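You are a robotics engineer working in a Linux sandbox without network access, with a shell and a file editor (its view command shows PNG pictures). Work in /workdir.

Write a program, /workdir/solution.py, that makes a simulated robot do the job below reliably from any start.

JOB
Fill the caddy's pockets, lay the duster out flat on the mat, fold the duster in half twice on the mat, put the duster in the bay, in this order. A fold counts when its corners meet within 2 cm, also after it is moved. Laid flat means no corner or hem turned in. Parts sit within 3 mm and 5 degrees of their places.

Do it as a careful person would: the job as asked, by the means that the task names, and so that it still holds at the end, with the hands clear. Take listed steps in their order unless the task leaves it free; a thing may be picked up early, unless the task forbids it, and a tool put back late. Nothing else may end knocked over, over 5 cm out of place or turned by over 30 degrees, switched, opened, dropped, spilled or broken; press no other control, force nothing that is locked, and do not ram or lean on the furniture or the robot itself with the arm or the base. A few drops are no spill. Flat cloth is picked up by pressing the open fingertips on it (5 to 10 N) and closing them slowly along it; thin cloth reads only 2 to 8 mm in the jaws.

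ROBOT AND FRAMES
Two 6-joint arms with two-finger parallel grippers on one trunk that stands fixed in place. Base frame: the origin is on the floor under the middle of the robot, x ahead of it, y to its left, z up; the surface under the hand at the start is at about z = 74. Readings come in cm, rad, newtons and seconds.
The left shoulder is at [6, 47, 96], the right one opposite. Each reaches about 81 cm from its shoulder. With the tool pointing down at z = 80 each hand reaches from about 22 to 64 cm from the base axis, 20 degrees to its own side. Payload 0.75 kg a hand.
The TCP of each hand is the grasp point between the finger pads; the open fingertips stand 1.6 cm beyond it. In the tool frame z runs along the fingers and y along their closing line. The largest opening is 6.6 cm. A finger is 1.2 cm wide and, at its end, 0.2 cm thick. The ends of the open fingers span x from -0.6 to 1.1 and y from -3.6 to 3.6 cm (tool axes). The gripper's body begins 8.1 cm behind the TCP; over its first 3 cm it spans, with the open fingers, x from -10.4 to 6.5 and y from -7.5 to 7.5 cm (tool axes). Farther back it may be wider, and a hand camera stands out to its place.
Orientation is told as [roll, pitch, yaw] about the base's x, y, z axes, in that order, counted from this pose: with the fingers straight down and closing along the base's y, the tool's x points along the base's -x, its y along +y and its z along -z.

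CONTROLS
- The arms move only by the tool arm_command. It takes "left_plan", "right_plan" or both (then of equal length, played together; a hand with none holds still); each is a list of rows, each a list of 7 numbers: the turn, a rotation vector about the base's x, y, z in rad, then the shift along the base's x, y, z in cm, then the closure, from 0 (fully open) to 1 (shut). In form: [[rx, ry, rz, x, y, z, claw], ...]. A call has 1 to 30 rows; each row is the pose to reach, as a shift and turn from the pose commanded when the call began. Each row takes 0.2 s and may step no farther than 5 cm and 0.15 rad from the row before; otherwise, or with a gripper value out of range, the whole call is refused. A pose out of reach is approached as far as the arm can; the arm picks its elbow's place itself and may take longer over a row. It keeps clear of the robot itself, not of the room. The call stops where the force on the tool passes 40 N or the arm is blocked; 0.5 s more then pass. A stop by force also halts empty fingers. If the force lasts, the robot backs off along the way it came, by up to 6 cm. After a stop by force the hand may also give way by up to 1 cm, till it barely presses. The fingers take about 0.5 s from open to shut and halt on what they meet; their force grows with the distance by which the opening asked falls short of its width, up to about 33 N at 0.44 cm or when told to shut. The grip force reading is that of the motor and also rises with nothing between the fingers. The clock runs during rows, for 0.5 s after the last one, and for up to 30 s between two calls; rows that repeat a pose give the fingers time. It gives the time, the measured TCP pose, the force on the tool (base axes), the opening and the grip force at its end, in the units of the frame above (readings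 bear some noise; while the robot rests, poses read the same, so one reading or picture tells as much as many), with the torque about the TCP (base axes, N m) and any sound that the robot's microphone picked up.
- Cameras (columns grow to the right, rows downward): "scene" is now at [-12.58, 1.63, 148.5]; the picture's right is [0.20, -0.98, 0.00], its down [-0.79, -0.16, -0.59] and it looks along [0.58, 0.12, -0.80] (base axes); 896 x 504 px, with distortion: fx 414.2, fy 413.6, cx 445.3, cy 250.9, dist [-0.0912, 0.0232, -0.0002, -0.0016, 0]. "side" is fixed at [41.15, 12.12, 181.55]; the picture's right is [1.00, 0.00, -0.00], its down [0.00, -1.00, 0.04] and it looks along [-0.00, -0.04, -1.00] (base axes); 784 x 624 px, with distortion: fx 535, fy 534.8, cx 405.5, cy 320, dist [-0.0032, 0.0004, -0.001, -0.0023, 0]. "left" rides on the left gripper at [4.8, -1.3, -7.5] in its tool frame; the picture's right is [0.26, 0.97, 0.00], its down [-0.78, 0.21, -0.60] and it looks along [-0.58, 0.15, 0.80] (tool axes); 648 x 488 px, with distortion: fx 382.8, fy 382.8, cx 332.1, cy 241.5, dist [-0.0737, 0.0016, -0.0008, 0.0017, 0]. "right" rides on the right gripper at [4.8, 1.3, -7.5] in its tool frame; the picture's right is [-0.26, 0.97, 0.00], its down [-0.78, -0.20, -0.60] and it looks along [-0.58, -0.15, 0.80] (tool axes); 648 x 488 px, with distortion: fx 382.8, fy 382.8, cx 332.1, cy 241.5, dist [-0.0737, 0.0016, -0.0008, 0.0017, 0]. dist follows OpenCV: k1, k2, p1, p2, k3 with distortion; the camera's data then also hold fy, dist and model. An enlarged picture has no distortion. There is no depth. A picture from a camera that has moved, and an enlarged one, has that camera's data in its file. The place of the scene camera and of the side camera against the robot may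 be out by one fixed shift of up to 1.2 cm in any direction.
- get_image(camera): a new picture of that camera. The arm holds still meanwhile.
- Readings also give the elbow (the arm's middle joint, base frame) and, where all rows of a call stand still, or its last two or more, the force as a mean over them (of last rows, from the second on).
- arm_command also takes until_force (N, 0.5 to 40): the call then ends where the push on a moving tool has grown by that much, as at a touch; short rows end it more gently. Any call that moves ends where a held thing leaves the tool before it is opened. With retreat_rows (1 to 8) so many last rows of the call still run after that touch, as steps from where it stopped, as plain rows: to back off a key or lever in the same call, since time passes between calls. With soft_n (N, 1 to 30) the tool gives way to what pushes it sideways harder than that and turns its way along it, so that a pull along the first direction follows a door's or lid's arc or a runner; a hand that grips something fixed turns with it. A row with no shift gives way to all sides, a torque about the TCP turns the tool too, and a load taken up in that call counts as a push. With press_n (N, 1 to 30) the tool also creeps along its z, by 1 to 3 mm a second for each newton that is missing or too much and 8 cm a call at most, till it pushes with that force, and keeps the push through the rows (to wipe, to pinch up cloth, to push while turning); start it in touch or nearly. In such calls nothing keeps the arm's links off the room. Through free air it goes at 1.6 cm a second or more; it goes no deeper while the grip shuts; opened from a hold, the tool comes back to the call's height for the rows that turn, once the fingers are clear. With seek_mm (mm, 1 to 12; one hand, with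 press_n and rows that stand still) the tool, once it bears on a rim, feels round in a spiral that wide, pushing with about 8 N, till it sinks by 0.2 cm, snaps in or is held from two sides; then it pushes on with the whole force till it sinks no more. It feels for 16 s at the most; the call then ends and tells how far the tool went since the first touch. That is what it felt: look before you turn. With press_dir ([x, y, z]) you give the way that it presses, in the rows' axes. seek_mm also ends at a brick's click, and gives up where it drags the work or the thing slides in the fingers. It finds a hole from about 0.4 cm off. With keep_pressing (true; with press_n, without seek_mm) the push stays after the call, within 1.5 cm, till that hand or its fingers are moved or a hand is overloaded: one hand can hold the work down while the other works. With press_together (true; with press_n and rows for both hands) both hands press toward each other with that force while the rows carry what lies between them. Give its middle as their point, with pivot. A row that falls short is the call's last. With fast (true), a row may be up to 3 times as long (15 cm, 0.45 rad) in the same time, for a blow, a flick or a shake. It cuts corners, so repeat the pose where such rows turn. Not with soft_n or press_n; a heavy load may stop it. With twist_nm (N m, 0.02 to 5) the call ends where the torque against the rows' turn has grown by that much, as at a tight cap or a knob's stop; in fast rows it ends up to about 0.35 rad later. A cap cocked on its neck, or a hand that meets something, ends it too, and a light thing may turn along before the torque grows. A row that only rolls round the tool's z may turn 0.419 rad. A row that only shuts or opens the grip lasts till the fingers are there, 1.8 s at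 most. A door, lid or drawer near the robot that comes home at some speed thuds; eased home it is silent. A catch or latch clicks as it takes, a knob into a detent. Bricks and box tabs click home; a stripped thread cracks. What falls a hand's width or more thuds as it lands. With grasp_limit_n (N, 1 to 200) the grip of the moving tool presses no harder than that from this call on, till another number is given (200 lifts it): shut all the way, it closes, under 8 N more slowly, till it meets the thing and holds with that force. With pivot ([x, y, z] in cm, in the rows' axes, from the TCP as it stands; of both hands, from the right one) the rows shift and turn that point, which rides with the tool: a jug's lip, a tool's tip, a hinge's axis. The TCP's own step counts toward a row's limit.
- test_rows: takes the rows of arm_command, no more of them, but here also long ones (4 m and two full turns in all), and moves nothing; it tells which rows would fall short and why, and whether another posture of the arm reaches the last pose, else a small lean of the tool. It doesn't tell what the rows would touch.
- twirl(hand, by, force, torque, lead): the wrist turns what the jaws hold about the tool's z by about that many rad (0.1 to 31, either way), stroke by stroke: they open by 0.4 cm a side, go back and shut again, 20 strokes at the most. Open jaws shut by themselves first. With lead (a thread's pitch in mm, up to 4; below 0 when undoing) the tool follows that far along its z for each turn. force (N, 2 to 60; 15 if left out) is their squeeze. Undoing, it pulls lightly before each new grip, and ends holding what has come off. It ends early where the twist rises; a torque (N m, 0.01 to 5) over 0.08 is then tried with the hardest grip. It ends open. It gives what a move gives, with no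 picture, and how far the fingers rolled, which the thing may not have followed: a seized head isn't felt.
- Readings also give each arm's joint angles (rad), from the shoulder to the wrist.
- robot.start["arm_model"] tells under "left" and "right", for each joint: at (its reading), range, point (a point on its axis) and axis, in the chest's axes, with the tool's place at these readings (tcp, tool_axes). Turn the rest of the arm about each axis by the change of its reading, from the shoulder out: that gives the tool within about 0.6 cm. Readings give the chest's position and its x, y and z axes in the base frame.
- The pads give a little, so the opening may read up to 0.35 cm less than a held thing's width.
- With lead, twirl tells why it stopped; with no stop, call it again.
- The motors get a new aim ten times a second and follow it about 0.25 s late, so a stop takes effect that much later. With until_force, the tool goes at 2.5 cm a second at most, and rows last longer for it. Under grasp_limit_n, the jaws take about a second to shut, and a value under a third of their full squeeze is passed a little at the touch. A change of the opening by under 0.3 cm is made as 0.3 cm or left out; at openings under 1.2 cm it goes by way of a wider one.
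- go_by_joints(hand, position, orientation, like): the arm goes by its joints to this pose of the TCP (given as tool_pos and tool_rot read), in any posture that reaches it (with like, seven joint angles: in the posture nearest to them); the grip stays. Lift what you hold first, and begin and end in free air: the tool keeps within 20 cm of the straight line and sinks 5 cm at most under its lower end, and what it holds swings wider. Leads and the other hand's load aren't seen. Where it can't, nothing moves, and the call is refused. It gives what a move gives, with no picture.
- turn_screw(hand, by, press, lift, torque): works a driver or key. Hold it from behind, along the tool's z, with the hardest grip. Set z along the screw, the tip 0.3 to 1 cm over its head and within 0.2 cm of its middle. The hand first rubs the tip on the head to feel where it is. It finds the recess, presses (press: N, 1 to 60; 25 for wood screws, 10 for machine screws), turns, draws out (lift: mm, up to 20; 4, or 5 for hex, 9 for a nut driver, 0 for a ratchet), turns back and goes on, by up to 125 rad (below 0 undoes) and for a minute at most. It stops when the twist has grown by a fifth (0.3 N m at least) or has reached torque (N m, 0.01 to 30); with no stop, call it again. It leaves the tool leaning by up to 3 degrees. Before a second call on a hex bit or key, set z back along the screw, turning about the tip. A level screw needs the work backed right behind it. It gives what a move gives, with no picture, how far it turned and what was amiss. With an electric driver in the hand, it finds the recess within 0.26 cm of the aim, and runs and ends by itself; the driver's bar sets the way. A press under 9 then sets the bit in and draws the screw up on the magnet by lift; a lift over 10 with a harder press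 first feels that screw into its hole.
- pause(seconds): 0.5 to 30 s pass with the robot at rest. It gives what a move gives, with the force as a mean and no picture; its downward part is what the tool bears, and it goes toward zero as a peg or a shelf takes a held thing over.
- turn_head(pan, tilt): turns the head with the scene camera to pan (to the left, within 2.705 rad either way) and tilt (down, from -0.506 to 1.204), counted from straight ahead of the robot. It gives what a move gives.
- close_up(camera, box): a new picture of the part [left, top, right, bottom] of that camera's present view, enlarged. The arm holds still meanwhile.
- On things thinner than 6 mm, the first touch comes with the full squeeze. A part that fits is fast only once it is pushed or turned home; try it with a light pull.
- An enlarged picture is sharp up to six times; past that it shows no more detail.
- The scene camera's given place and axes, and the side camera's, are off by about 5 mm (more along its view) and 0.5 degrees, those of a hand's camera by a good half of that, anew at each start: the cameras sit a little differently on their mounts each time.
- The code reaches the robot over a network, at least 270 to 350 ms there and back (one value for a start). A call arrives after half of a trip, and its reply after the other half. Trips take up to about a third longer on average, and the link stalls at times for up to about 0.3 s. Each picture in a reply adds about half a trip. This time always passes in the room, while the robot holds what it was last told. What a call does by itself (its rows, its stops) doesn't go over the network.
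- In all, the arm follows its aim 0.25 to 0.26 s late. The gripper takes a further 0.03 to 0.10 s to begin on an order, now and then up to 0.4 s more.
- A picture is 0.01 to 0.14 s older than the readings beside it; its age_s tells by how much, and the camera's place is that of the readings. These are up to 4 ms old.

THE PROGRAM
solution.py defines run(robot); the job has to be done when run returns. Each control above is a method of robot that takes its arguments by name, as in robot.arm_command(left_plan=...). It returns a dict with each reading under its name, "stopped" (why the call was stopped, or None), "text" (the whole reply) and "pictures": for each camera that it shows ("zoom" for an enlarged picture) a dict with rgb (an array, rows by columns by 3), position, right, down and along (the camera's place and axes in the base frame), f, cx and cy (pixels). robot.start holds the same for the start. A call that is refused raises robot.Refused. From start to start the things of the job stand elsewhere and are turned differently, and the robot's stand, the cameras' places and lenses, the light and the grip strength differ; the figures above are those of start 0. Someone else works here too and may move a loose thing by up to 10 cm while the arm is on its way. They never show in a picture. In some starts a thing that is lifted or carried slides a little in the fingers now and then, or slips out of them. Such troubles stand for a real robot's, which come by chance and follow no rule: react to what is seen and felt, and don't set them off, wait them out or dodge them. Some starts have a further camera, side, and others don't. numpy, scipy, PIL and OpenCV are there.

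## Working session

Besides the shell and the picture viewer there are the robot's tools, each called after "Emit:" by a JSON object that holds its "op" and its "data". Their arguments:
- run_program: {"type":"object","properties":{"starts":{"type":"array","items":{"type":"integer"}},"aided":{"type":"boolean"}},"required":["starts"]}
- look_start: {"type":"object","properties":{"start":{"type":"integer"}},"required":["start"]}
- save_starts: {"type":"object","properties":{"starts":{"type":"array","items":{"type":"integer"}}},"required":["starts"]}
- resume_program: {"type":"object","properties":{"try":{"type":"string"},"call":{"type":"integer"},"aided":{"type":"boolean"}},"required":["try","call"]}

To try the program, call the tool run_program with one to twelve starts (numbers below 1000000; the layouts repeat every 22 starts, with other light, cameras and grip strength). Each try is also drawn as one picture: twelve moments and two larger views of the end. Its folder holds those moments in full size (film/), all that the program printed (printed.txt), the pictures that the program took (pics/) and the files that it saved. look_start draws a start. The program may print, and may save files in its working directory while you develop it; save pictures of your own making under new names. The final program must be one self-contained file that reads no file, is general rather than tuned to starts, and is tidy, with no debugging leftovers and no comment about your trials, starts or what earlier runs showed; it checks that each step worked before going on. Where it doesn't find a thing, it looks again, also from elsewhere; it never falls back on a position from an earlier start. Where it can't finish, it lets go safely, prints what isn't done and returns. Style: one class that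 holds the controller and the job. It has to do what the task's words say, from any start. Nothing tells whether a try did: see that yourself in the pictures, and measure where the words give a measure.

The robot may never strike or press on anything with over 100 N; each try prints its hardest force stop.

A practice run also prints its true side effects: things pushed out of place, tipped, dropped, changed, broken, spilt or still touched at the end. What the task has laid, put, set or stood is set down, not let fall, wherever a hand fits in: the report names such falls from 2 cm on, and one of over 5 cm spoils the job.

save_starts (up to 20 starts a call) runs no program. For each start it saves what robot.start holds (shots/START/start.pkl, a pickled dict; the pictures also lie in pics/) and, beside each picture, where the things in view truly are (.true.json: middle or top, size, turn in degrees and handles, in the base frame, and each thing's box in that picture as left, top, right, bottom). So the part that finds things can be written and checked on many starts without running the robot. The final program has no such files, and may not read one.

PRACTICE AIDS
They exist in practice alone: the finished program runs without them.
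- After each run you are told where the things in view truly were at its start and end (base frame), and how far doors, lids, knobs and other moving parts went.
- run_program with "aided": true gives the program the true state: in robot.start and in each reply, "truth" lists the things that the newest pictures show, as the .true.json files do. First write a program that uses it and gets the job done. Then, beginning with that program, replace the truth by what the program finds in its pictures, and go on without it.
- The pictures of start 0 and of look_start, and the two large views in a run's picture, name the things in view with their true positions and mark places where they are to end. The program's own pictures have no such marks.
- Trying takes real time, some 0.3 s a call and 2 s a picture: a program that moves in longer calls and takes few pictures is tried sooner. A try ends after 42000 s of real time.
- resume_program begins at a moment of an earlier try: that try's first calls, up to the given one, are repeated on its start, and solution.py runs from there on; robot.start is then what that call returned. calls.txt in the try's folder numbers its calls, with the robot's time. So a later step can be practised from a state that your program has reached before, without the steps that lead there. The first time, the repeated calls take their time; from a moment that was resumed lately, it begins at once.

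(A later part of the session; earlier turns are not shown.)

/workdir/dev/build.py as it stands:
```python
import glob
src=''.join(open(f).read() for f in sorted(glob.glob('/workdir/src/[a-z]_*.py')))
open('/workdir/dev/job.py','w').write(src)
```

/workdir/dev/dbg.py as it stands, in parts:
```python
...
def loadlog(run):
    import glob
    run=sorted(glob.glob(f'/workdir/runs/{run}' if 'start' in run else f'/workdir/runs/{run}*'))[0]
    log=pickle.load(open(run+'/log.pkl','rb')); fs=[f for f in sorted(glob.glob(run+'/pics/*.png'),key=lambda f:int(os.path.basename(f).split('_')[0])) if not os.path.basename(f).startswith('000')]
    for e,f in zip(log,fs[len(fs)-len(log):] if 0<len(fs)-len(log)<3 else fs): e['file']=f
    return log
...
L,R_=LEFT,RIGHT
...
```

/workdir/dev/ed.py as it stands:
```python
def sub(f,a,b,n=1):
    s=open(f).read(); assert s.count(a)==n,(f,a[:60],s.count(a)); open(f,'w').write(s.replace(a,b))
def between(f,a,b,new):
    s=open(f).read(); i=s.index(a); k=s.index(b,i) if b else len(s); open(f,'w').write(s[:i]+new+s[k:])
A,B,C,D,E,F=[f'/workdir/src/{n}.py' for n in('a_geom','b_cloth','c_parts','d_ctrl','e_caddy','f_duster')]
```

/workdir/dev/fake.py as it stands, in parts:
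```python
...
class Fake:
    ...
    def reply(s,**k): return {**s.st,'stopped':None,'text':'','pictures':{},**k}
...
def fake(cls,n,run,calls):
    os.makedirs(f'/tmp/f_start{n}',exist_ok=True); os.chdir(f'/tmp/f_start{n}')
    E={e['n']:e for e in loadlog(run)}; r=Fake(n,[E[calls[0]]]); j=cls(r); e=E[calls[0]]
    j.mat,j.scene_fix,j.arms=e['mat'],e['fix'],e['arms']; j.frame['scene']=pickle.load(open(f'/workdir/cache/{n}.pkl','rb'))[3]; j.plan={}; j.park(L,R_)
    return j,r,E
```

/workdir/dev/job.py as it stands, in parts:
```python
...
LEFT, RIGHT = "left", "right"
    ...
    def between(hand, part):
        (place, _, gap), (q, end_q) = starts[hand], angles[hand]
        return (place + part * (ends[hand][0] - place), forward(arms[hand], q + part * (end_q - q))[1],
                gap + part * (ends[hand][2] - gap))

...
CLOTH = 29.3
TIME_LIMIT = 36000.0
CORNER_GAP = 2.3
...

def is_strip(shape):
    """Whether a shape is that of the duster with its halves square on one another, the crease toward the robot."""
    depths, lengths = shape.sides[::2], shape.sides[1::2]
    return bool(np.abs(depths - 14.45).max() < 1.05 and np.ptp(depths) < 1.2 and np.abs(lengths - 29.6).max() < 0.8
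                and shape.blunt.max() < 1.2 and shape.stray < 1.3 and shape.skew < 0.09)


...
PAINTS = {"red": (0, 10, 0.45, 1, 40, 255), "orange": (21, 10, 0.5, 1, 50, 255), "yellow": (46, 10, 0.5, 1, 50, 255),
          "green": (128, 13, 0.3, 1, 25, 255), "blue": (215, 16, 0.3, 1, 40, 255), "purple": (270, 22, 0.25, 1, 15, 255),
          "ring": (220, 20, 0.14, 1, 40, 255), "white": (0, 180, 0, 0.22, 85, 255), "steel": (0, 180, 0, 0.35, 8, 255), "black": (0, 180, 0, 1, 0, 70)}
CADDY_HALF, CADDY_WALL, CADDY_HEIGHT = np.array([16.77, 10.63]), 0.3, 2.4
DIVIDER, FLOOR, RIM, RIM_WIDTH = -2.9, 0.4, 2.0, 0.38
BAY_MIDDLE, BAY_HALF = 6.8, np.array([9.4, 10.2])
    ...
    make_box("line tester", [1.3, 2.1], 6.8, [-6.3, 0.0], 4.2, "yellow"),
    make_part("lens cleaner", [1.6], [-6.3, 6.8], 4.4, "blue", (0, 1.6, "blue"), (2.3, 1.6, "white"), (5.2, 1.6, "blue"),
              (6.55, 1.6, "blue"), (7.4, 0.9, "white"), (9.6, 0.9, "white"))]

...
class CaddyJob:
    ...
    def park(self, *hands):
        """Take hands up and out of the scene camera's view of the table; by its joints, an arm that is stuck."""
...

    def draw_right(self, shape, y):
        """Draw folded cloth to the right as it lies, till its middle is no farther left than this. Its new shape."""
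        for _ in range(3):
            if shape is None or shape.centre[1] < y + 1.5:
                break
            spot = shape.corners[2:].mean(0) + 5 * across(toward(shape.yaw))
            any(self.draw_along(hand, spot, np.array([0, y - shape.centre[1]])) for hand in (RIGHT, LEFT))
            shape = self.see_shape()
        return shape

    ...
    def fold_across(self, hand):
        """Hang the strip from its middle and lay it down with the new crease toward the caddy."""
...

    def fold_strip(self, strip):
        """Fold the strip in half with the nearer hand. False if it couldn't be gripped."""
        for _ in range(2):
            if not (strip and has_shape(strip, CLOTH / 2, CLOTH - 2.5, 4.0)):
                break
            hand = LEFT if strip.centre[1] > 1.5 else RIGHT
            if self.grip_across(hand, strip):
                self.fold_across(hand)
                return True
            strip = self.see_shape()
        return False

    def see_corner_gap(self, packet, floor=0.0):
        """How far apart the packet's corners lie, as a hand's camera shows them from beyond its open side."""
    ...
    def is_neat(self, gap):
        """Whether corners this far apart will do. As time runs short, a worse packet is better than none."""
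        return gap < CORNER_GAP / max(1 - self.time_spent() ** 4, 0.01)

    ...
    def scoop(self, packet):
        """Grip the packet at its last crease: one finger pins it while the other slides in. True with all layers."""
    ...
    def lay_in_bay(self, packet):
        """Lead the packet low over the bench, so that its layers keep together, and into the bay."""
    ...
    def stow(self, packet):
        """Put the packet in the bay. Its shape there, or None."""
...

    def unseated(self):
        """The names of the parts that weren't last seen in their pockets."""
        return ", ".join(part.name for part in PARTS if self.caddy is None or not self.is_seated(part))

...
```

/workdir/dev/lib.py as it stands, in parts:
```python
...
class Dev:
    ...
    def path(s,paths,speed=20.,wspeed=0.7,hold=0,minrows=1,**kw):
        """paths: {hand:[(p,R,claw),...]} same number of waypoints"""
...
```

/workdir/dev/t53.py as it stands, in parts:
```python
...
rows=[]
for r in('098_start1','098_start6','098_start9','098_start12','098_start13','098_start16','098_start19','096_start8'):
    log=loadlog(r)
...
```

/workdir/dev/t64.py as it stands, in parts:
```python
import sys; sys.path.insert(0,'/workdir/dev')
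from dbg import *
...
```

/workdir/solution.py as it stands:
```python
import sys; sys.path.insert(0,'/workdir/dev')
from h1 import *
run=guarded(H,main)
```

```bash
cd /workdir && cat src/e_caddy.py; sed -n 1,40p src/a_geom.py; cat dev/dbg.py
```

```text
    # ------------------------------------------------------------ finding the parts

    def pocket_pose(self, part):
        return placed(self.caddy, [*part.pocket, FLOOR]), self.caddy[1]

    def is_seated(self, part):
        if part.name not in self.found:
            return False
        away, angle = mismatch(part, self.found[part.name], self.pocket_pose(part))
        return away < 0.45 and angle < 0.09

    def caddy_views(self):
        """Pictures of the bench beside the mat: from the scene camera, and then from the hand's."""
        for half in ([25, 26], [32, 50]):
            yield self.scene(np.vstack([at_height(square(self.mat.centre + [-1, -36], half), z) for z in (0, 9)]))
        yield from filter(None, (self.look_down(RIGHT, self.mat.centre + [0, y]) for y in (-38, -54)))

    def locate_caddy(self):
        """Find the caddy. The picture that shows it, or None."""
        for view in self.caddy_views():
            fit = fit_caddy(view, self.caddy, 0.6) if self.caddy else None
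            if fit is None or fit.quality < 0.4:
                fit = find_caddy(view, self.mat)
            if fit.quality > 0.3:
                self.caddy = fit.pose
                return view
        return None

    def recognise(self, view, hints):
        """Look in a picture for the missing parts: in their pockets, at their hints, standing, or fallen."""
        for part in (part for part in PARTS if part.name not in self.found):
            best = fit_part(view, part, self.pocket_pose(part), 0.5, sunk=RIM)
            if part.name in hints:
                best = preferring(best, fit_part(view, part, hints[part.name], 0.8))
            expected = best
            for fallen in (False, True):
                if best.quality < 0.5:
                    best = preferring(best, find_part(view, part, self.mat, fallen))
            if best.quality < 0.4:
                best = preferring(best, fit_part(view, part, best.pose, 1.0, LOOSE))
            if best.quality > (0.3 if best is expected else 0.42):
                self.found[part.name] = best.pose
            elif best.quality > 0.25:
                hints.setdefault(part.name, best.pose)

    def viewpoint(self, hand, spot, sight=(-9, 0, 29)):
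        """A pose from which the hand's camera has a free view of a spot on the bench, or None."""
        arm = self.arms[hand]
        for lean in sorted(np.arange(-0.6, 0.8, 0.1), key=abs):
            axes = tool_axes(heading(spot[:2] - arm.shoulder[:2]), lean)
            place = at_height(spot, 2.0) - axes @ (HAND_CAMERA + sight)
            if place[2] > TABLE + 14 and reaches(arm, place, axes) and self.is_clear(place, axes, FULL_GAP):
                return place, axes
        return None

    def look_down(self, hand, spot):
        """The hand camera's picture of a spot on the bench, seen between the fingers, or None."""
        pose = self.viewpoint(hand, spot, (-13.5, 3 * SIDE[hand], 33))
        if pose is None:
            return None
        self.move(hand, *pose, FULL_GAP, speed=22, rest=3)
        view = self.glance(hand)
        self.park(hand)
        return view

    def survey(self):
        """Find the caddy and the parts, with the hand's camera where the scene camera leaves a doubt."""
        view = self.locate_caddy()
        if view is None:
            return False
        hints, self.found = self.found, {}
        self.recognise(view, hints)
        hints.update({name: self.found.pop(name) for name in self.doubted if name in self.found})
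        self.doubted.clear()
        spots = [pose[0] for name, pose in hints.items() if name not in self.found]
        spots += [self.mat.centre + [x, y] for y in (-26, -54, 2) for x in (-18, -6, 6, 17)]
        if len(self.found) < len(PARTS):
            for pose in filter(None, (self.viewpoint(RIGHT, spot) for spot in spots)):
                self.move(RIGHT, *pose, FULL_GAP, speed=22, rest=3)
                self.recognise(self.glance(RIGHT), hints)
                if len(self.found) == len(PARTS):
                    break
            self.park(RIGHT)
        return True

    # ------------------------------------------------------------ planning

    def blocks(self, besides=None):
        """All that stands on the bench, as blocks (pose, half widths, height)."""
        parts = [part for part in PARTS if part.name in self.found and part is not besides]
        return [(self.found[part.name], part.half, part.height) for part in parts] + caddy_blocks(self.caddy)

    def room(self, pose, gap, blocks):
        """How far the gripper keeps from the blocks; below zero where it can't be at all."""
        points = body(*pose, gap)
        return clearance(points, blocks) if self.is_clear(*pose, gap) and points[:, 2].min() > TABLE + 0.1 else -1.0

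    def pose_cost(self, hand, pose, gap, blocks):
        """How awkward a pose is for the arm and among the blocks; infinite if it won't do."""
        arm = self.arms[hand]
        room = self.room(pose, gap, blocks) if reaches(arm, *pose, 1.5) else -1.0
        if room < 0.15 or not reaches(arm, pose[0] + 3 * UP, pose[1]):
            return np.inf
        stretch = norm(pose[0] - arm.hand * pose[1][:, 2] - arm.shoulder)
        return (np.arccos(np.clip(-pose[1][2, 2], -1, 1)) + 0.6 * max(1.6 - room, 0) ** 2
                + 0.08 * max(stretch - 55, 0) + 0.5 * max(0.6 - inverse(arm, *pose)[4], 0))

    def can_approach(self, hand, pose, gap):
        start = pose[0] + drawn_back(pose), pose[1]
        return reaches(self.arms[hand], *start, 0.5) and self.is_clear(*start, gap)

    def plan_move(self, hand, part, targets, rim=0.0, skews=(0.0,)):
        """The easiest grip that takes the part from where it is to one of the target poses, or None.

        With skews the fingers may also close askew on a box, and turn it into line.
        """
        blocks, source, best = self.blocks(part), self.found[part.name], None
        for grip, width in grips(part):
            gap = min(width + 2.2, FULL_GAP)
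            put, target = min(((self.pose_cost(hand, joined(target, grip), width + 1.0, blocks), target)
                               for target in targets), key=itemgetter(0))
            for spin, skew in product(spins(part), skews if put < np.inf else ()):
                take = joined((spin[0], about_z(skew) @ spin[1]), grip)
                key = (hand, part.name, *np.round((source[1] @ take[1])[:, 2] * 3))
                cost = put + 2 * abs(skew) + self.pose_cost(hand, joined(source, take), gap, blocks)
                cost += [0, 0.3, 1.5, np.inf][min(self.failures[key], 3)]
                if cost < (best.cost if best else np.inf) and self.can_approach(hand, joined(source, take), gap):
                    best = Bag(hand=hand, part=part, take=take, grip=grip, width=width, gap=gap, target=target,
                               rim=rim, cost=cost, key=key, held=None)
        return best

    def plan_seating(self, part):
        return self.plan_move(RIGHT, part, [joined(self.pocket_pose(part), spin) for spin in spins(part)], RIM - FLOOR)

    def plan_aside(self, hand, part):
        """A move to a free spot near the right arm: upright if that can be, else turned so that it can."""
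        if self.handled[part.name] > 2:
            return None
        spots = self.mat.centre + np.mgrid[-14:13:2.0, -29:-5:2.0].reshape(2, -1).T
        shoulder, pose = self.arms[RIGHT].shoulder[:2], self.found[part.name]
        crowd = cdist(spots, [other[0][:2] for other in self.found.values()]).min(1)
        free = block_distance(within(self.caddy, at_height(spots, 1.0)), CADDY_HALF, CADDY_HEIGHT)
        costs = 0.25 * np.abs(norm(spots - shoulder) - 42) + np.maximum(32 - spots[:, 0], 0) - np.minimum(crowd, 12)
        spots = spots[np.argsort(costs + 100 * ((free < 5) | (crowd < 6)))][:40:8]
        options = [(at_height(spot, 0.0), np.eye(3)) for spot in spots]
        if pose[1][2, 2] < 0.5:
            turned = [about_z(heading(shoulder - spot) - heading(pose[1][:, 2])) @ pose[1] for spot in spots]
            options += [(at_height(spot, pose[0][2] - TABLE) - part.height / 2 * axes[:, 2], axes)
                        for spot, axes in zip(spots, turned)]
        skews = np.linspace(-0.6, 0.6, 7) if len(part.half) > 1 else (0.0,)
        plans = (self.plan_move(hand, part, [joined(option, spin) for spin in spins(part, option[1][2, 2] > 0.5)],
                                skews=skews) for option in options)
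        return next(filter(None, plans), None)

    def plan_next(self, loose):
        """Seat a part, front row first; or else set it, or a part in its way, where it can be gripped."""
        row = [part for part in loose if part.pocket[0] == loose[0].pocket[0]]
        places = [pose[0] for part in row for pose in (self.found[part.name], self.pocket_pose(part))]
        nearness = {part.name: norm(places - self.found[part.name][0]).min() for part in loose[len(row):]}
        others = sorted((part for part in loose if nearness.get(part.name, 99) < 14), key=lambda p: nearness[p.name])
        plans = chain(map(self.plan_seating, row), (self.plan_aside(RIGHT, part) for part in row + others),
                      (self.plan_aside(LEFT, part) for part in row), map(self.plan_seating, loose[len(row):]))
        return next(filter(None, plans), None)

    # ------------------------------------------------------------ moving the parts

    def ferry(self, hand, path, gap, blocks, load=np.zeros((0, 3))):
        """Go up, across and down into a path, as low as the hand and its load stay clear."""
        start, points = self.goal(hand), np.vstack([hull_of(gap), load])
        for height in np.arange(max(start[0][2], path[0][0][2]), TABLE + 60, 1.0):
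            ends = [(np.r_[place[:2], height], axes, gap) for place, axes in (start, path[0])]
            rows = [row[hand] for row in rows_between(self.arms, *({hand: end} for end in ends), 2.0, 0.2, 2)]
            if height > TABLE + 22 or all(self.is_clear(*row) and placed(row, points)[:, 2].min() > TABLE + 2.5
                                          and clearance(placed(row, points), blocks) > 2.5 for row in rows):
                break
        return self.travel({hand: [ends[0][:2], (), ends[1], (), *path]}, speed=16, rest=2)

    def holds_part(self, plan):
        return -0.6 < self.opening(plan.hand) - plan.width < 0.3

    def pick(self, plan):
        """Look at the part from close by, grip it, and note how it sits in the tool. True if it is held."""
        hand, part, source = plan.hand, plan.part, self.found[plan.part.name]
        pose = joined(source, plan.take)
        back = drawn_back(pose)
        if not self.ferry(hand, [(pose[0] + back, pose[1])], plan.gap, self.blocks()):
            return False
        for share, reach in ((0.45, 1.6), (0.0, 0.8)):
            view = self.glance(hand)
            fit = fit_part(view, part, source, reach)
            if fit.quality < 0.4:
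                fit = preferring(fit, fit_part(view, part, source, reach, LOOSE))
            if fit.quality < 0.25 or norm(fit.pose[0] - source[0]) > reach:
                return False
            source = self.found[part.name] = fit.pose
            if len(part.half) > 1 and source[1][2, 2] < 0.5 and shows_blank_top(view, part, source):
                self.found[part.name] = joined(source, (part.height * UP, about_y(np.pi)))
                return False
            pose = joined(source, plan.take)
            if clearance(body(*pose, plan.gap), self.blocks(part)) < -0.4:
                return False
            if not self.steer(hand, (pose[0] + share * back, pose[1]), speed=10):
                return False
        for _ in range(3):
            miss = self.pose(hand)[0] - pose[0]
            if miss[2] < -0.3:
                command = self.making_up(hand, pose)
                self.travel({hand: [(command[0] + 0.3 * back, command[1]), (), command]}, speed=8, rest=1)
            elif norm(miss) > 0.2:
                self.steer(hand, pose)
        place, axes = joined(undone(self.pose(hand)), source)
        planned = undone(plan.grip)[1]
        pitch = np.cross(planned[:, 2], axes[:, 2])[1]
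        plan.held = place * [1, 0, 1], about_y(pitch) @ planned
        self.move(hand, gap=0.0, rest=2)
        return self.holds_part(plan)

    def check_hold(self, plan, view):
        """See how the part sits in the fingers now, as it may have slid. True while it is held."""
        tool = self.pose(plan.hand)
        pose, closing = joined(tool, plan.held), tool[1][:, 1]
        frame = np.stack([np.cross(closing, pose[1][:, 2]), closing, pose[1][:, 2]], 1)
        fit = preferring(*(fit_part(view, plan.part, pose, 0.5, free, frame) for free in (GRIPPED, SLID)))
        if fit.quality < 0.4:
            starts = [(pose[0] - drop * UP, turn(swing * closing) @ pose[1])
                      for drop in (0, 0.8, 1.6) for swing in (-0.2, 0, 0.2)]
            fit = preferring(fit, max((fit_part(view, plan.part, start, 0.8, SLID, frame) for start in starts),
                                      key=QUALITY))
        if fit.quality > 0.3:
            plan.held = joined(undone(tool), fit.pose)
        return self.holds_part(plan)

    def line_up(self, plan, target):
        """Bring the held part to a pose in free air. How far its foot was off to the side at first."""
        hand, misses = plan.hand, []
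        for _ in range(4):
            now = joined(self.pose(hand), plan.held)
            misses.append(norm((now[0] - target[0])[:2]))
            if (misses[-1] < 0.09 and abs(now[0][2] - target[0][2]) < 0.25
                    and mismatch(plan.part, now, target)[1] < 0.02):
                break
            command = self.making_up(hand, joined(target, undone(plan.held)))
            self.travel({hand: run_up(self.arms[hand], *command)}, speed=8, rest=1)
        return misses[0]

    def lower(self, plan, height):
        """Sink the held part's foot to this height. How far short of it the foot stays."""
        def short():
            return joined(self.pose(plan.hand), plan.held)[0][2] - height

        self.shift(plan.hand, -short() * UP, speed=4, rest=1)
        return short()

    def put(self, plan, target, rim):
        """Carry the held part over its target, line it up by sight, and set it down. True once it stands."""
        hand, caddy, hover = plan.hand, self.caddy, (rim + 0.6) * UP
        place, axes = joined(target, undone(plan.held))
        path, load = run_up(self.arms[hand], place + hover + 1.2 * UP, axes), placed(plan.held, plan.part.points[::7])
        if not self.ferry(hand, path, 0.0, self.blocks(plan.part), load):
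            return False
        for nudge in 0.16 * np.array([[0, 0, 0], [0, 0, 0], [1, 0, 0], [-1, 0, 0], [0, 1, 0], [0, -1, 0]]):
            for _ in range(3):
                view = self.glance(hand)
                if not self.check_hold(plan, view):
                    return False
                if rim:
                    fit = max((fit_caddy(view, caddy, reach, LEVEL) for reach in (0.4, 1.0)), key=QUALITY)
                    if fit.quality < 0.14 or norm(fit.pose[0] - caddy[0]) > 1.5:
                        return False
                    target, caddy = joined(fit.pose, joined(undone(caddy), target)), fit.pose
                if self.line_up(plan, (target[0] + hover + nudge, target[1])) < 0.15 or not rim:
                    break
            fingers = within(plan.held, hull_of(plan.width)[:8])[:, 2].min()
            seat = np.clip(rim - fingers, -0.15, 0.8)
            if not rim or self.lower(plan, target[0][2] + rim - 0.7) < 0.4:
                if self.lower(plan, target[0][2] + seat) < min(0.7, 1.1 - seat):
                    return self.holds_part(plan)
            self.travel({hand: run_up(self.arms[hand], self.goal(hand)[0] + hover + UP, self.goal(hand)[1])}, speed=8)
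        return False

    def move_part(self, plan):
        """Carry out a plan. A part that can't be put in its place goes back to where it was."""
        hand, part = plan.hand, plan.part
        self.handled[part.name] += not plan.rim
        if self.pick(plan):
            source = joined(self.pose(hand), plan.held)
            if self.put(plan, plan.target, plan.rim):
                self.found[part.name] = plan.target
            elif self.holds_part(plan):
                self.put(plan, source, 0.0)
        else:
            self.doubted.add(part.name)
            self.failures[plan.key] += 1
        gaps = (min(plan.width + spare, FULL_GAP) for spare in (2.2, 1.6))
        roomy = (gap for gap in gaps if self.room(self.pose(hand), gap, self.blocks(part)) > 0.2)
        self.move(hand, gap=max(next(roomy, plan.width + 1.0), self.gap[hand]), rest=1)
        self.park(hand)

    def fill_caddy(self):
        """Seat the parts one by one, looking anew before each. True once all sit in their pockets."""
        vain_looks = 0
        for _ in range(5 * len(PARTS)):
            seen = self.survey()
            if seen and all(map(self.is_seated, PARTS)):
                return True
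            loose = [part for part in PARTS if seen and part.name in self.found and not self.is_seated(part)]
            plan = self.plan_next(loose) if loose else None
            if plan:
                self.move_part(plan)
                continue
            vain_looks += 1
            if vain_looks == 3:
                break
            self.failures.clear()
        return False
"""Fill the service caddy, then lay the duster flat, fold it twice and stow it in the bay.

Lengths are in cm and angles in rad. All places are told in a table frame: the base frame as the
scene camera sees it once that camera has been levelled on the cutting mat. Each arm is calibrated
into the same frame from its hand camera's pictures of the mat.
"""
import time
from collections import Counter
from functools import lru_cache, partial
from itertools import chain, permutations, product
from operator import attrgetter, itemgetter
from types import SimpleNamespace as Bag

import cv2
import numpy as np
from scipy import ndimage
from scipy.optimize import least_squares
from scipy.spatial.distance import cdist
from scipy.spatial.transform import Rotation

LEFT, RIGHT = "left", "right"
SIDE = {LEFT: 1.0, RIGHT: -1.0}
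UP = np.array([0.0, 0.0, 1.0])
TABLE = 74.0
DOWNWARD = np.diag([-1.0, 1.0, -1.0])
FULL_GAP = 6.59
TIP = np.array([0.3, 0.0, 1.65])
HAND_CAMERA = np.array([4.8, 0.0, -7.5])
ROW_TIME = 0.2
MAT_HALF, MAT_CELL = 18.5, 37.0 / 8.5


# ---------------------------------------------------------------- geometry

def turn(vector):
    return cv2.Rodrigues(np.asarray(vector, float))[0]


def turn_of(matrix):
    return Rotation.from_matrix(matrix).as_rotvec()
import sys,time,pickle,os
from job import *
np.set_printoptions(precision=2, suppress=True, linewidth=200)
cv2.setNumThreads(1)
class Dbg(CaddyJob):
    def __init__(s,robot):
        s.out=open('log.txt','w'); s.n=0; s.t0=time.time(); s.truth={}; s.log=[]; s.tag=None
        st=robot.start
        if 'arm_model' not in st:
            s.robot=robot; return
        s.keep(st); super().__init__(robot)
    def keep(s,r):
        for t in r.get('truth') or []: s.truth[t['name']]=t
    def call(s,c,**k):
        r=super().call(c,**k); s.n+=1; s.keep(r)
        if r.get('stopped') and 'until_force' not in k: s.note('   STOPPED '+str(r['stopped']))
        if c in('get_image','close_up'):
            P=next(iter(r['pictures'].values()))
            s.log.append(dict(n=s.n,cam=k['camera'],tag=s.tag,pic={a:b for a,b in P.items() if a!='rgb'},read={a:b for a,b in s.state.items() if a not in('pictures','text','truth')},truth=dict(s.truth),fix=s.scene_fix,arms={h:Bag(**vars(a)) for h,a in s.arms.items()},mat=s.mat,gap=dict(s.gap)))
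            pickle.dump(s.log,open('log.pkl','wb'))
        return r
    def note(s,*a): print(f"[{s.n}|p{len(s.log)}|t{s.state['t']:.0f}|r{time.time()-s.t0:.0f}]",*a,file=s.out,flush=True)
    def show(s,tag,*hs):
        s.note(tag,*(f"{h[0]}: p={s.pose(h)[0]} e={s.pose(h)[0]-s.goal(h)[0]} F={s.state[h+'_wrist_force']} o={s.opening(h)} g={s.state[h+'_grasp_force']}" for h in hs))
    def side(s,pts):
        w=s.frame['side']; px=project(w,pts).reshape(-1,2); size=np.array(w.rgb.shape[1::-1])
        lo=np.clip(px.min(0),0,size-40); hi=np.clip(px.max(0),lo+39,size)
        return s.grab('side',[int(v) for v in np.r_[lo,hi]])
    def save(s,name=None):
        d={k:v for k,v in vars(s).items() if k not in('robot','out','log','shots')}
        pickle.dump(d,open(name or f'state{s.n}.pkl','wb')); s.note('saved state')
    def restore(s,name):
        st=s.robot.start; vars(s).update(pickle.load(open(name,'rb'))); s.t0=time.time(); s.shots={h:[] for h in SIDE}
    def off(s):
        "table frame minus true frame, at the mat"
        return np.r_[s.mat.centre-np.array(s.truth['mat']['top'][:2]),0]
    def to_table(s,P):
        P=np.array(P,float); m=np.array(s.truth['mat']['top']); return (P-m)@about_z(s.mat.yaw).T+at_height(s.mat.centre,0.)
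    def dus(s,tag=''):
        d=s.truth['duster']; s.note('duster',tag,d['own_corners'],'open',d['lies_open'],'top',d['top_z']); return s.to_table(d['own_corners'])
def box(c,r,h=0.):
    return at_height(np.array(c)[:2]+r*np.array([[1,1],[1,-1],[-1,1],[-1,-1.]]),h)
def loadlog(run):
    import glob
    run=sorted(glob.glob(f'/workdir/runs/{run}' if 'start' in run else f'/workdir/runs/{run}*'))[0]
    log=pickle.load(open(run+'/log.pkl','rb')); fs=[f for f in sorted(glob.glob(run+'/pics/*.png'),key=lambda f:int(os.path.basename(f).split('_')[0])) if not os.path.basename(f).startswith('000')]
    for e,f in zip(log,fs[len(fs)-len(log):] if 0<len(fs)-len(log)<3 else fs): e['file']=f
    return log
def getview(e):
    v=view_of({**e['pic'],'rgb':cv2.imread(e['file'])[:,:,::-1].copy()}); h=e['cam']
    if h=='scene': return posed(v,v.place+e['fix'][1],e['fix'][0]@v.axes)
    if h=='side': return v
    return hand_view(e['arms'][h],Bag(view=v,reading=getread(e,h)))
def getread(e,h): return np.array(e['read'][h+'_tool_pos']),Rotation.from_euler('xyz',e['read'][h+'_tool_rot']).as_matrix()@DOWNWARD
def getpose(e,h): return true_pose(e['arms'][h],*getread(e,h))
def totable(e,P):
    m=np.array(e['truth']['mat']['top']); return (np.array(P,float)-m)@about_z(e['mat'].yaw).T+at_height(e['mat'].centre,0.)
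L,R_=LEFT,RIGHT
def start_no(): 
    import re
    return int(re.search(r'start(\d+)',os.getcwd()).group(1))
def setup(j):
    f=f'/workdir/cache/{start_no()}.pkl'; os.makedirs('/workdir/cache',exist_ok=True)
    j.park(L,R_)
    if os.path.exists(f):
        j.mat,j.scene_fix,errs,j.frame['scene']=pickle.load(open(f,'rb')); j.call('turn_head',pan=-0.1,tilt=0.9)
        for h in SIDE: j.arms[h].errors=errs[h]
    else:
        assert j.find_table()
        for h in (R_,L):
            j.tag='cal'; ok=j.calibrate(h); a=j.arms[h].errors
            j.note(h,ok,len(j.shots[h]),'%.2f'%j.refit_arm(h),np.degrees(a[:6]),a[6:12],np.degrees(a[12:])); j.park(h)
        j.frame['scene'].maps.clear()
        pickle.dump((j.mat,j.scene_fix,{h:j.arms[h].errors for h in SIDE},j.frame['scene']),open(f,'wb'))
    j.tag=None
def guarded(cls,body):
    def run(robot):
        import traceback
        j=cls(robot)
        try: body(j)
        except Exception: traceback.print_exc(file=j.out); j.out.flush(); print('EXC')
    return run
```

```bash
cd /workdir && cat > /tmp/wrap2.py <<'EOF'
import sys; sys.path.insert(0,'/workdir/dev')
from ed import *
between(C,'''          "green": (128''','CADDY_HALF, CADDY_WALL','''          "green": (128, 13, 0.3, 1, 25, 255), "blue": (215, 16, 0.3, 1, 40, 255),
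          "purple": (270, 22, 0.25, 1, 15, 255), "ring": (220, 20, 0.14, 1, 40, 255),
          "white": (0, 180, 0, 0.22, 85, 255), "steel": (0, 180, 0, 0.35, 8, 255), "black": (0, 180, 0, 1, 0, 70)}
''')
sub(C,'''(2.3, 1.6, "white"), (5.2, 1.6, "blue"),
              (6.55''','''(2.3, 1.6, "white"),
              (5.2, 1.6, "blue"), (6.55''')
EOF
python3 /tmp/wrap2.py; python3 dev/build.py; awk 'length>120{print FILENAME":"FNR": "$0}' dev/job.py
python3 - <<'EOF'
import ast,difflib
a=ast.unparse(ast.parse(open('/tmp/before_wrap.py').read())).splitlines(); b=ast.unparse(ast.parse(open('/workdir/dev/job.py').read())).splitlines()
print('\n'.join(l for l in difflib.unified_diff(a,b,n=0,lineterm='')))
EOF
python3 -m pyflakes dev/job.py 2>&1 | head; cat dev/t64.py | head -40; grep -n "FOLD1\|FOLD2\|STOW\|PACKET\|BAY" runs/098_start0*/log.txt | head -20
```

```text
--- 
+++ 
@@ -1602 +1602,2 @@
-            pose, twist = (self.stance(hand, at_height(spot, 0.45), yaw, gap=5.0), abs(wrap(yaw - heading(spot - shoulder))))
+            pose = self.stance(hand, at_height(spot, 0.45), yaw, gap=5.0)
+            twist = abs(wrap(yaw - heading(spot - shoulder)))
@@ -1604 +1605,2 @@
-                options.append((twist + 3 * abs(pose[1][2, 0]) + 0.05 * norm(spot + 12 * inward - shoulder), hand, pose))
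+                cost = twist + 3 * abs(pose[1][2, 0]) + 0.05 * norm(spot + 12 * inward - shoulder)
+                options.append((cost, hand, pose))
@@ -1653 +1655,2 @@
-        hold = None if stuck or self.laid is None else self.best_pair(duster, tips, 0.1 * min(kinds[-3:].count('rough'), 2))
+        whim = 0.1 * min(kinds[-3:].count('rough'), 2)
+        hold = None if stuck or self.laid is None else self.best_pair(duster, tips, whim)
python3.13: No module named pyflakes
import sys; sys.path.insert(0,'/workdir/dev')
from dbg import *
import glob
for run in sorted(glob.glob('/workdir/runs/098_start*'))+['/workdir/runs/096_start8','/workdir/runs/096_start9']:
    r=os.path.basename(run); log=loadlog(r); sh=None
    for i,e in enumerate(log):
        t=str(e['tag'])
        if not t.startswith(('wide high','wide bay','bay')): continue
        C=totable(e,e['truth']['duster']['own_corners']); v=getview(e); c=totable(e,[e['truth']['duster']['centre']])[0]
        if t=='bay': sh=find_duster(v,square(c,13),FLOOR+.4).shape
        elif t.startswith('wide high'): sh=find_duster(getview([x for x in log[:i] if x['tag']=='duster'][-1]),square(c,20)).shape
        d=v.place-C.mean(0)
        print(r[4:],e['n'],'%-13s'%t,'true %.1f est %.1f'%(norm(C[:,None]-C[None]).max(),corner_gap(v,sh,FLOOR if 'bay' in t else 0.)),is_packet(sh),'az %.0f el %.0f d %.0f'%(np.degrees(heading(d)),np.degrees(np.arcsin(unit(d)[2])),norm(d)),sh.sides,'%.1f'%sh.blunt.max())
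164:[245|p49|t555|r2191] FOLD1
170:[262|p50|t595|r2373] FOLD2 left [43.58 15.78] -0
214:[366|p60|t838|r3638] FOLD1
231:[408|p64|t932|r3985] FOLD1
```

```bash
cd /workdir && python3 - <<'EOF'
import sys; sys.path.insert(0,'/workdir/dev')
from dbg import *
for n in (0,1,6):
    log=loadlog(f'098_start{n}')
    print(n,len(log),[(e['n'],e['cam'][0],e['tag']) for e in log[-40:]])
EOF
tail -40 runs/098_start0*/log.txt | cut -c1-200
```

```text
0 77 [(133, 'r', 'put lens cleaner'), (135, 'r', 'put lens cleaner'), (140, 's', 'survey'), (141, 's', 'survey'), (142, 's', 'survey'), (143, 's', 'duster'), (161, 's', 'duster'), (187, 's', 'duster'), (203, 's', 'duster'), (219, 's', 'duster'), (239, 's', 'duster'), (245, 's', 'duster'), (262, 's', 'duster'), (274, 's', 'probe held'), (276, 's', 'probe hang'), (282, 's', 'probe laid'), (285, 's', 'duster'), (286, 's', 'duster'), (299, 's', 'duster'), (325, 's', 'duster'), (343, 's', 'duster'), (360, 's', 'duster'), (366, 's', 'duster'), (383, 's', 'duster'), (384, 's', 'duster'), (402, 's', 'duster'), (408, 's', 'duster'), (425, 's', 'duster'), (426, 's', 'duster'), (447, 's', 'duster'), (464, 's', 'duster'), (486, 's', 'duster'), (502, 's', 'duster'), (525, 's', 'duster'), (545, 's', 'duster'), (565, 's', 'duster'), (587, 's', 'duster'), (603, 's', 'duster'), (627, 's', 'duster'), (641, 's', 'duster')]
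1 97 [(432, 's', 'duster'), (438, 's', 'duster'), (439, 's', 'probe top'), (441, 'l', 'wide high 59'), (442, 'l', 'zoom high 59'), (444, 'l', 'wide low 59'), (445, 'l', 'zoom low 59'), (447, 'l', 'wide low 100'), (448, 'l', 'zoom low 100'), (450, 's', 'duster'), (463, 's', 'duster'), (480, 's', 'duster'), (506, 's', 'duster'), (513, 's', 'duster'), (519, 's', 'duster'), (525, 's', 'duster'), (531, 's', 'duster'), (549, 's', 'duster'), (571, 's', 'duster'), (583, 's', 'probe held'), (585, 's', 'probe hang'), (591, 's', 'probe laid'), (595, 's', 'duster'), (601, 's', 'duster'), (602, 's', 'probe top'), (604, 'l', 'wide high 59'), (605, 'l', 'zoom high 59'), (607, 'l', 'wide low 59'), (608, 'l', 'zoom low 59'), (610, 'l', 'wide low 100'), (611, 'l', 'zoom low 100'), (613, 's', None), (619, 's', 'probe scoop'), (629, 'r', 'bay'), (631, 's', 'probe end'), (632, 's', 'duster'), (646, 's', 'duster'), (665, 's', 'duster'), (683, 's', 'duster'), (701, 's', 'duster')]
6 93 [(395, 's', 'probe held'), (397, 's', 'probe hang'), (403, 's', 'probe laid'), (406, 's', 'duster'), (412, 's', 'duster'), (413, 's', 'probe top'), (415, 'l', 'wide high 59'), (416, 'l', 'zoom high 59'), (418, 'l', 'wide low 59'), (419, 'l', 'zoom low 59'), (421, 'l', 'wide low 100'), (422, 'l', 'zoom low 100'), (424, 's', None), (431, 's', 'probe scoop'), (441, 'r', 'bay'), (444, 'r', 'wide bay 70'), (445, 'r', 'zoom bay 70'), (447, 's', 'probe end'), (448, 's', None), (449, 's', None), (450, 's', 'duster'), (463, 's', 'duster'), (484, 's', 'duster'), (503, 's', 'duster'), (528, 's', 'duster'), (550, 's', 'duster'), (563, 's', 'duster'), (587, 's', 'duster'), (604, 's', 'duster'), (621, 's', 'duster'), (635, 's', 'probe held'), (637, 's', 'probe hang'), (643, 's', 'probe laid'), (646, 's', 'duster'), (652, 's',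 'duster'), (653, 's', 'probe top'), (655, 'l', 'wide high 59'), (656, 'l', 'zoom high 59'), (658, 'l', 'wide low 59'), (659, 'l', 'zoom low 59')]
[551|p72|t1328|r6238]   up l [54.74 14.01 74.68] o=0.42 g=32.5 r [54.87 -2.25 74.35] o=0.26 g=32.9
[555|p72|t1335|r6306]   width 22.1
[559|p72|t1344|r6391]   down l [52.89 14.66 74.93] o=0.42 r [53.09 -6.11 75.37] o=0.26
[564|p72|t1355|r6445] PASS rough
[565|p73|t1355|r6446] LOOK 0.37 at [  1.78 -11.79] [18.65 29.09  5.44 34.9 ] 27 [8.72 0.83 0.98 0.03] 4.51 0.46 true 0.39 top 3.3 [7.2, 20.8, 25.6, 8.3, 27.8, 7.6]
[565|p73|t1355|r6447] pair (np.float64(0.44), np.float64(-1.0))
[568|p73|t1363|r6475]   at l e=[-0.03 -0.14 -0.06] lean=-1 F=3.9 r e=[0.06 0.04 0.04] lean=30 F=2.4
[572|p73|t1378|r6619]   up l [44.61 12.52 75.22] o=0.16 g=33.1 r [56.99 -3.61 76.64] o=0.0 g=25.1
[575|p73|t1383|r6659]   at r e=[0.49 0.46 2.21] lean=30 F=1.4
[577|p73|t1387|r6692]   up r [56.58 -2.51 78.37] o=0.0 g=24.9
[580|p73|t1393|r6733]   at r e=[0.8  1.07 4.36] lean=30 F=0.3
[582|p73|t1398|r6762]   up r [56.27 -1.94 77.94] o=0.0 g=23.6
[582|p73|t1398|r6762] MISSED
[582|p73|t1398|r6762]   down l [44.82 12.28 75.85] o=0.16 r [56.27 -1.94 77.94] o=0.0
[586|p73|t1412|r6833] PASS rough
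[587|p74|t1412|r6835] LOOK 0.36 at [  3.33 -12.6 ] [20.14 31.11 17.4  20.93] 31 [9.05 0.72 2.5  0.11] 4.48 0.98 true 0.38 top 3.5 [5.5, 20.1, 24.9, 8.5, 25.1, 7.2]
[587|p74|t1412|r6835] pair (np.float64(0.45), np.float64(1.0))
[590|p74|t1421|r6872]   at l e=[ 0.04 -0.03  0.1 ] lean=40 F=2.6 r e=[0.27 0.13 0.41] lean=40 F=2.7
[592|p74|t1437|r7086]   up l [55.9  13.05 75.3 ] o=0.35 g=32.5 r [55.7  -1.73 74.31] o=0.27 g=33.1
[594|p74|t1442|r7136]   width 16.7
[598|p74|t1450|r7221]   down l [53.02 11.79 75.27] o=0.34 r [52.96 -3.69 75.04] o=0.27
[602|p74|t1460|r7260] PASS rough
[603|p75|t1460|r7262] LOOK 0.37 at [  1.84 -13.75] [20.53 32.62 11.4  30.76] 30 [10.05  1.11  3.64  1.06] 4.57 0.96 true 0.39 top 2.9 [6.9, 21.6, 26.1, 8.6, 28.3, 9.6]
[603|p75|t1460|r7262] pair (np.float64(0.7), np.float64(1.0))
[606|p75|t1470|r7288]   at l e=[ 0.3 -0.   0.1] lean=40 F=2.1 r e=[0.13 0.05 0.23] lean=40 F=1.5
[608|p75|t1474|r7318]   up l [53.93 12.84 74.95] o=0.5 g=32.9 r [54.49 -6.61 74.55] o=0.02 g=0.2
[611|p75|t1479|r7347]   at r e=[ 0.18 -0.08  0.03] lean=40 F=3.3
[614|p75|t1486|r7412]   up r [54.67 -5.79 74.42] o=0.22 g=32.9
[618|p75|t1494|r7473]   width 24.4
[622|p75|t1503|r7573]   down l [53.19 16.95 75.27] o=0.54 r [53.08 -6.22 75.31] o=0.22
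[626|p75|t1513|r7619] PASS rough
[627|p76|t1513|r7622] LOOK 0.36 at [ 1.49 -9.6 ] [19.59 33.59 14.76 28.54] 29 [9.34 0.67 4.21 0.06] 4.25 0.98 true 0.35 top 3.1 [8.1, 21.7, 27.5, 3.3, 29.4, 7.4]
[630|p76|t1522|r7663]   at l e=[-0.14 -0.02 -0.07] lean=40 F=3.3
[632|p76|t1528|r7742]   up l [55.58 -1.99 74.24] o=0.34 g=23.9
[636|p76|t1538|r7828]   down l [38.81 26.23 75.72] o=0.3
[640|p76|t1547|r7863] PASS trail
[641|p77|t1547|r7865] LOOK 0.25 at [-12.99   5.11] [16.76 18.85  8.19 19.02] -18 [3.2  3.09 0.85 0.06] 2.06 0.40 true 0.25 top 5.1 [0.1, 4.7, 6.9, 7.2, 4.7, 7.1]
[641|p77|t1547|r7866] pair (np.float64(0.49), np.float64(1.0))
[644|p77|t1556|r7890]   at l e=[0.03 0.02 0.04] lean=40 F=3.8 r e=[-0.05  0.11 -0.03] lean=40 F=1.6
[645|p77|t1565|r7984] END
```

```bash
cd /workdir && cat > dev/t65.py <<'EOF'
import sys; sys.path.insert(0,'/workdir/dev')
from fake import *
import job, traceback
Fake.Refused=ValueError
j,r,E=fake(Dbg,6,'098_start6',[412])
pick={'scene':412,'left':415,'right':441}
def get_image(camera,**k):
    e=E[pick[camera]]; return r.reply(pictures={camera:{**e['pic'],'rgb':cv2.imread(e['file'])[:,:,::-1].copy()}},truth=list(e['truth'].values()))
r.get_image=get_image
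def t(name,f):
    t0=time.time()
    try: out=f()
    except Exception: traceback.print_exc(); out='EXC'
    print(name,str(out)[:160].replace('\n',' '),'%.1fs'%(time.time()-t0)); return out
packet=t('see_shape',j.see_shape)
t('gap',lambda:j.see_corner_gap(packet))
t('gap none',lambda:j.see_corner_gap(None,FLOOR))
t('neat',lambda:(j.is_neat(1.),j.is_neat(np.inf)))
pick['scene']=142 if 142 in E else [n for n,e in E.items() if e['tag']=='survey' and e['cam']=='scene'][-1]
pick['scene']=[n for n,e in E.items() if e['tag']=='survey' and e['cam']=='scene'][-1]
t('survey',j.survey); t('unseated',j.unseated)
pick['scene']=424
t('scoop',lambda:j.scoop(packet)); t('lay',lambda:j.lay_in_bay(packet))
sh=t('settle',j.settle_in_bay); t('gap bay',lambda:j.see_corner_gap(sh,FLOOR))
pick['scene']=412
t('draw_right',lambda:j.draw_right(packet,4.5))
t('stow',lambda:j.stow(packet))
t('fold_across L',lambda:j.fold_across(LEFT)); j.park(L,R_); t('fold_across R',lambda:j.fold_across(RIGHT))
t('shake',j.shake_out)
strip=[n for n,e in E.items() if e['tag']=='duster' and n<395][-1]; pick['scene']=strip
s=t('strip',j.see_shape); t('is_strip',lambda:is_strip(s)); t('fold_strip',lambda:j.fold_strip(s))
pick['scene']=[n for n,e in E.items() if e['tag']=='duster' and n<strip][-1]
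job.TIME_LIMIT=1; j.began=time.time(); t('finish',j.finish_duster)
j.prepare=lambda:True; j.fill_caddy=lambda:False; t('work',j.work)
j.fill_caddy=lambda:True; j.finish_duster=lambda:None; pick['scene']=424; t('work',j.work)
EOF
timeout 500 python3 dev/t65.py
```

```text
see_shape namespace(centre=array([36.22,  4.54]), size=array([14.08, 15.22]), yaw=np.float64(0.196441854747941), outline=array([[44.42, -0.47],        [44.37, -0.23],     0.1s
gap 2.9346579823117724 0.1s
gap none inf 0.0s
neat (True, False) 0.0s
survey True 2.1s
unseated push switch, lens cleaner 0.0s
scoop True 0.0s
lay None 0.1s
settle namespace(centre=array([ 50.26, -37.59]), size=array([14.28, 14.83]), yaw=np.float64(0.12243120400561369), outline=array([[ 42.65, -32.09],        [ 42.68, -32. 0.1s
gap bay 3.373616092375053 0.1s
draw_right namespace(centre=array([36.22,  4.54]), size=array([14.08, 15.22]), yaw=np.float64(0.196441854747941), outline=array([[44.42, -0.47],        [44.37, -0.23],     0.0s
stow namespace(centre=array([ 50.27, -37.58]), size=array([14.28, 14.84]), yaw=np.float64(0.12223352533337936), outline=array([[ 42.66, -32.08],        [ 42.69, -32. 0.2s
fold_across L None 0.1s
fold_across R None 0.1s
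shake None 0.2s
strip namespace(centre=array([39.91,  6.28]), size=array([14.67, 29.79]), yaw=np.float64(-0.036919745480496216), outline=array([[46.86, -7.5 ],        [46.81, -7.25], 0.1s
is_strip True 0.0s
fold_strip True 0.1s
finish laying the duster flat, folding it twice and putting it in the bay 1.3s
work filling the pockets (push switch), and all the steps with the duster 0.0s
work None 0.3s
```

```bash
cd /workdir && cp -r src dev/src_099 && sed 's/^TIME_LIMIT = 36000.0$/TIME_LIMIT = 5000.0/' dev/job.py > solution.py && diff dev/job.py solution.py; python3 -c "
import ast,sys
s=open('/workdir/solution.py').read(); ast.parse(s); print(len(s.splitlines()),'lines')"; grep -n "open(\|truth\|pickle\|print(\|import " solution.py; ls runs | sed 's/.*start//' | sort -n | uniq | tr '\n' ' '
```

```text
404c404
< TIME_LIMIT = 36000.0
---
> TIME_LIMIT = 5000.0
2161 lines
7:import time
8:from collections import Counter
9:from functools import lru_cache, partial
10:from itertools import chain, permutations, product
11:from operator import attrgetter, itemgetter
12:from types import SimpleNamespace as Bag
14:import cv2
15:import numpy as np
16:from scipy import ndimage
17:from scipy.optimize import least_squares
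18:from scipy.spatial.distance import cdist
19:from scipy.spatial.transform import Rotation
2161:    print(f"Not done: {left_undone}." if left_undone else "The job is done, as far as the cameras show.")
0 1 2 3 4 5 6 7 8 9 10 11 12 13 14 15 16 18 19 20 
```

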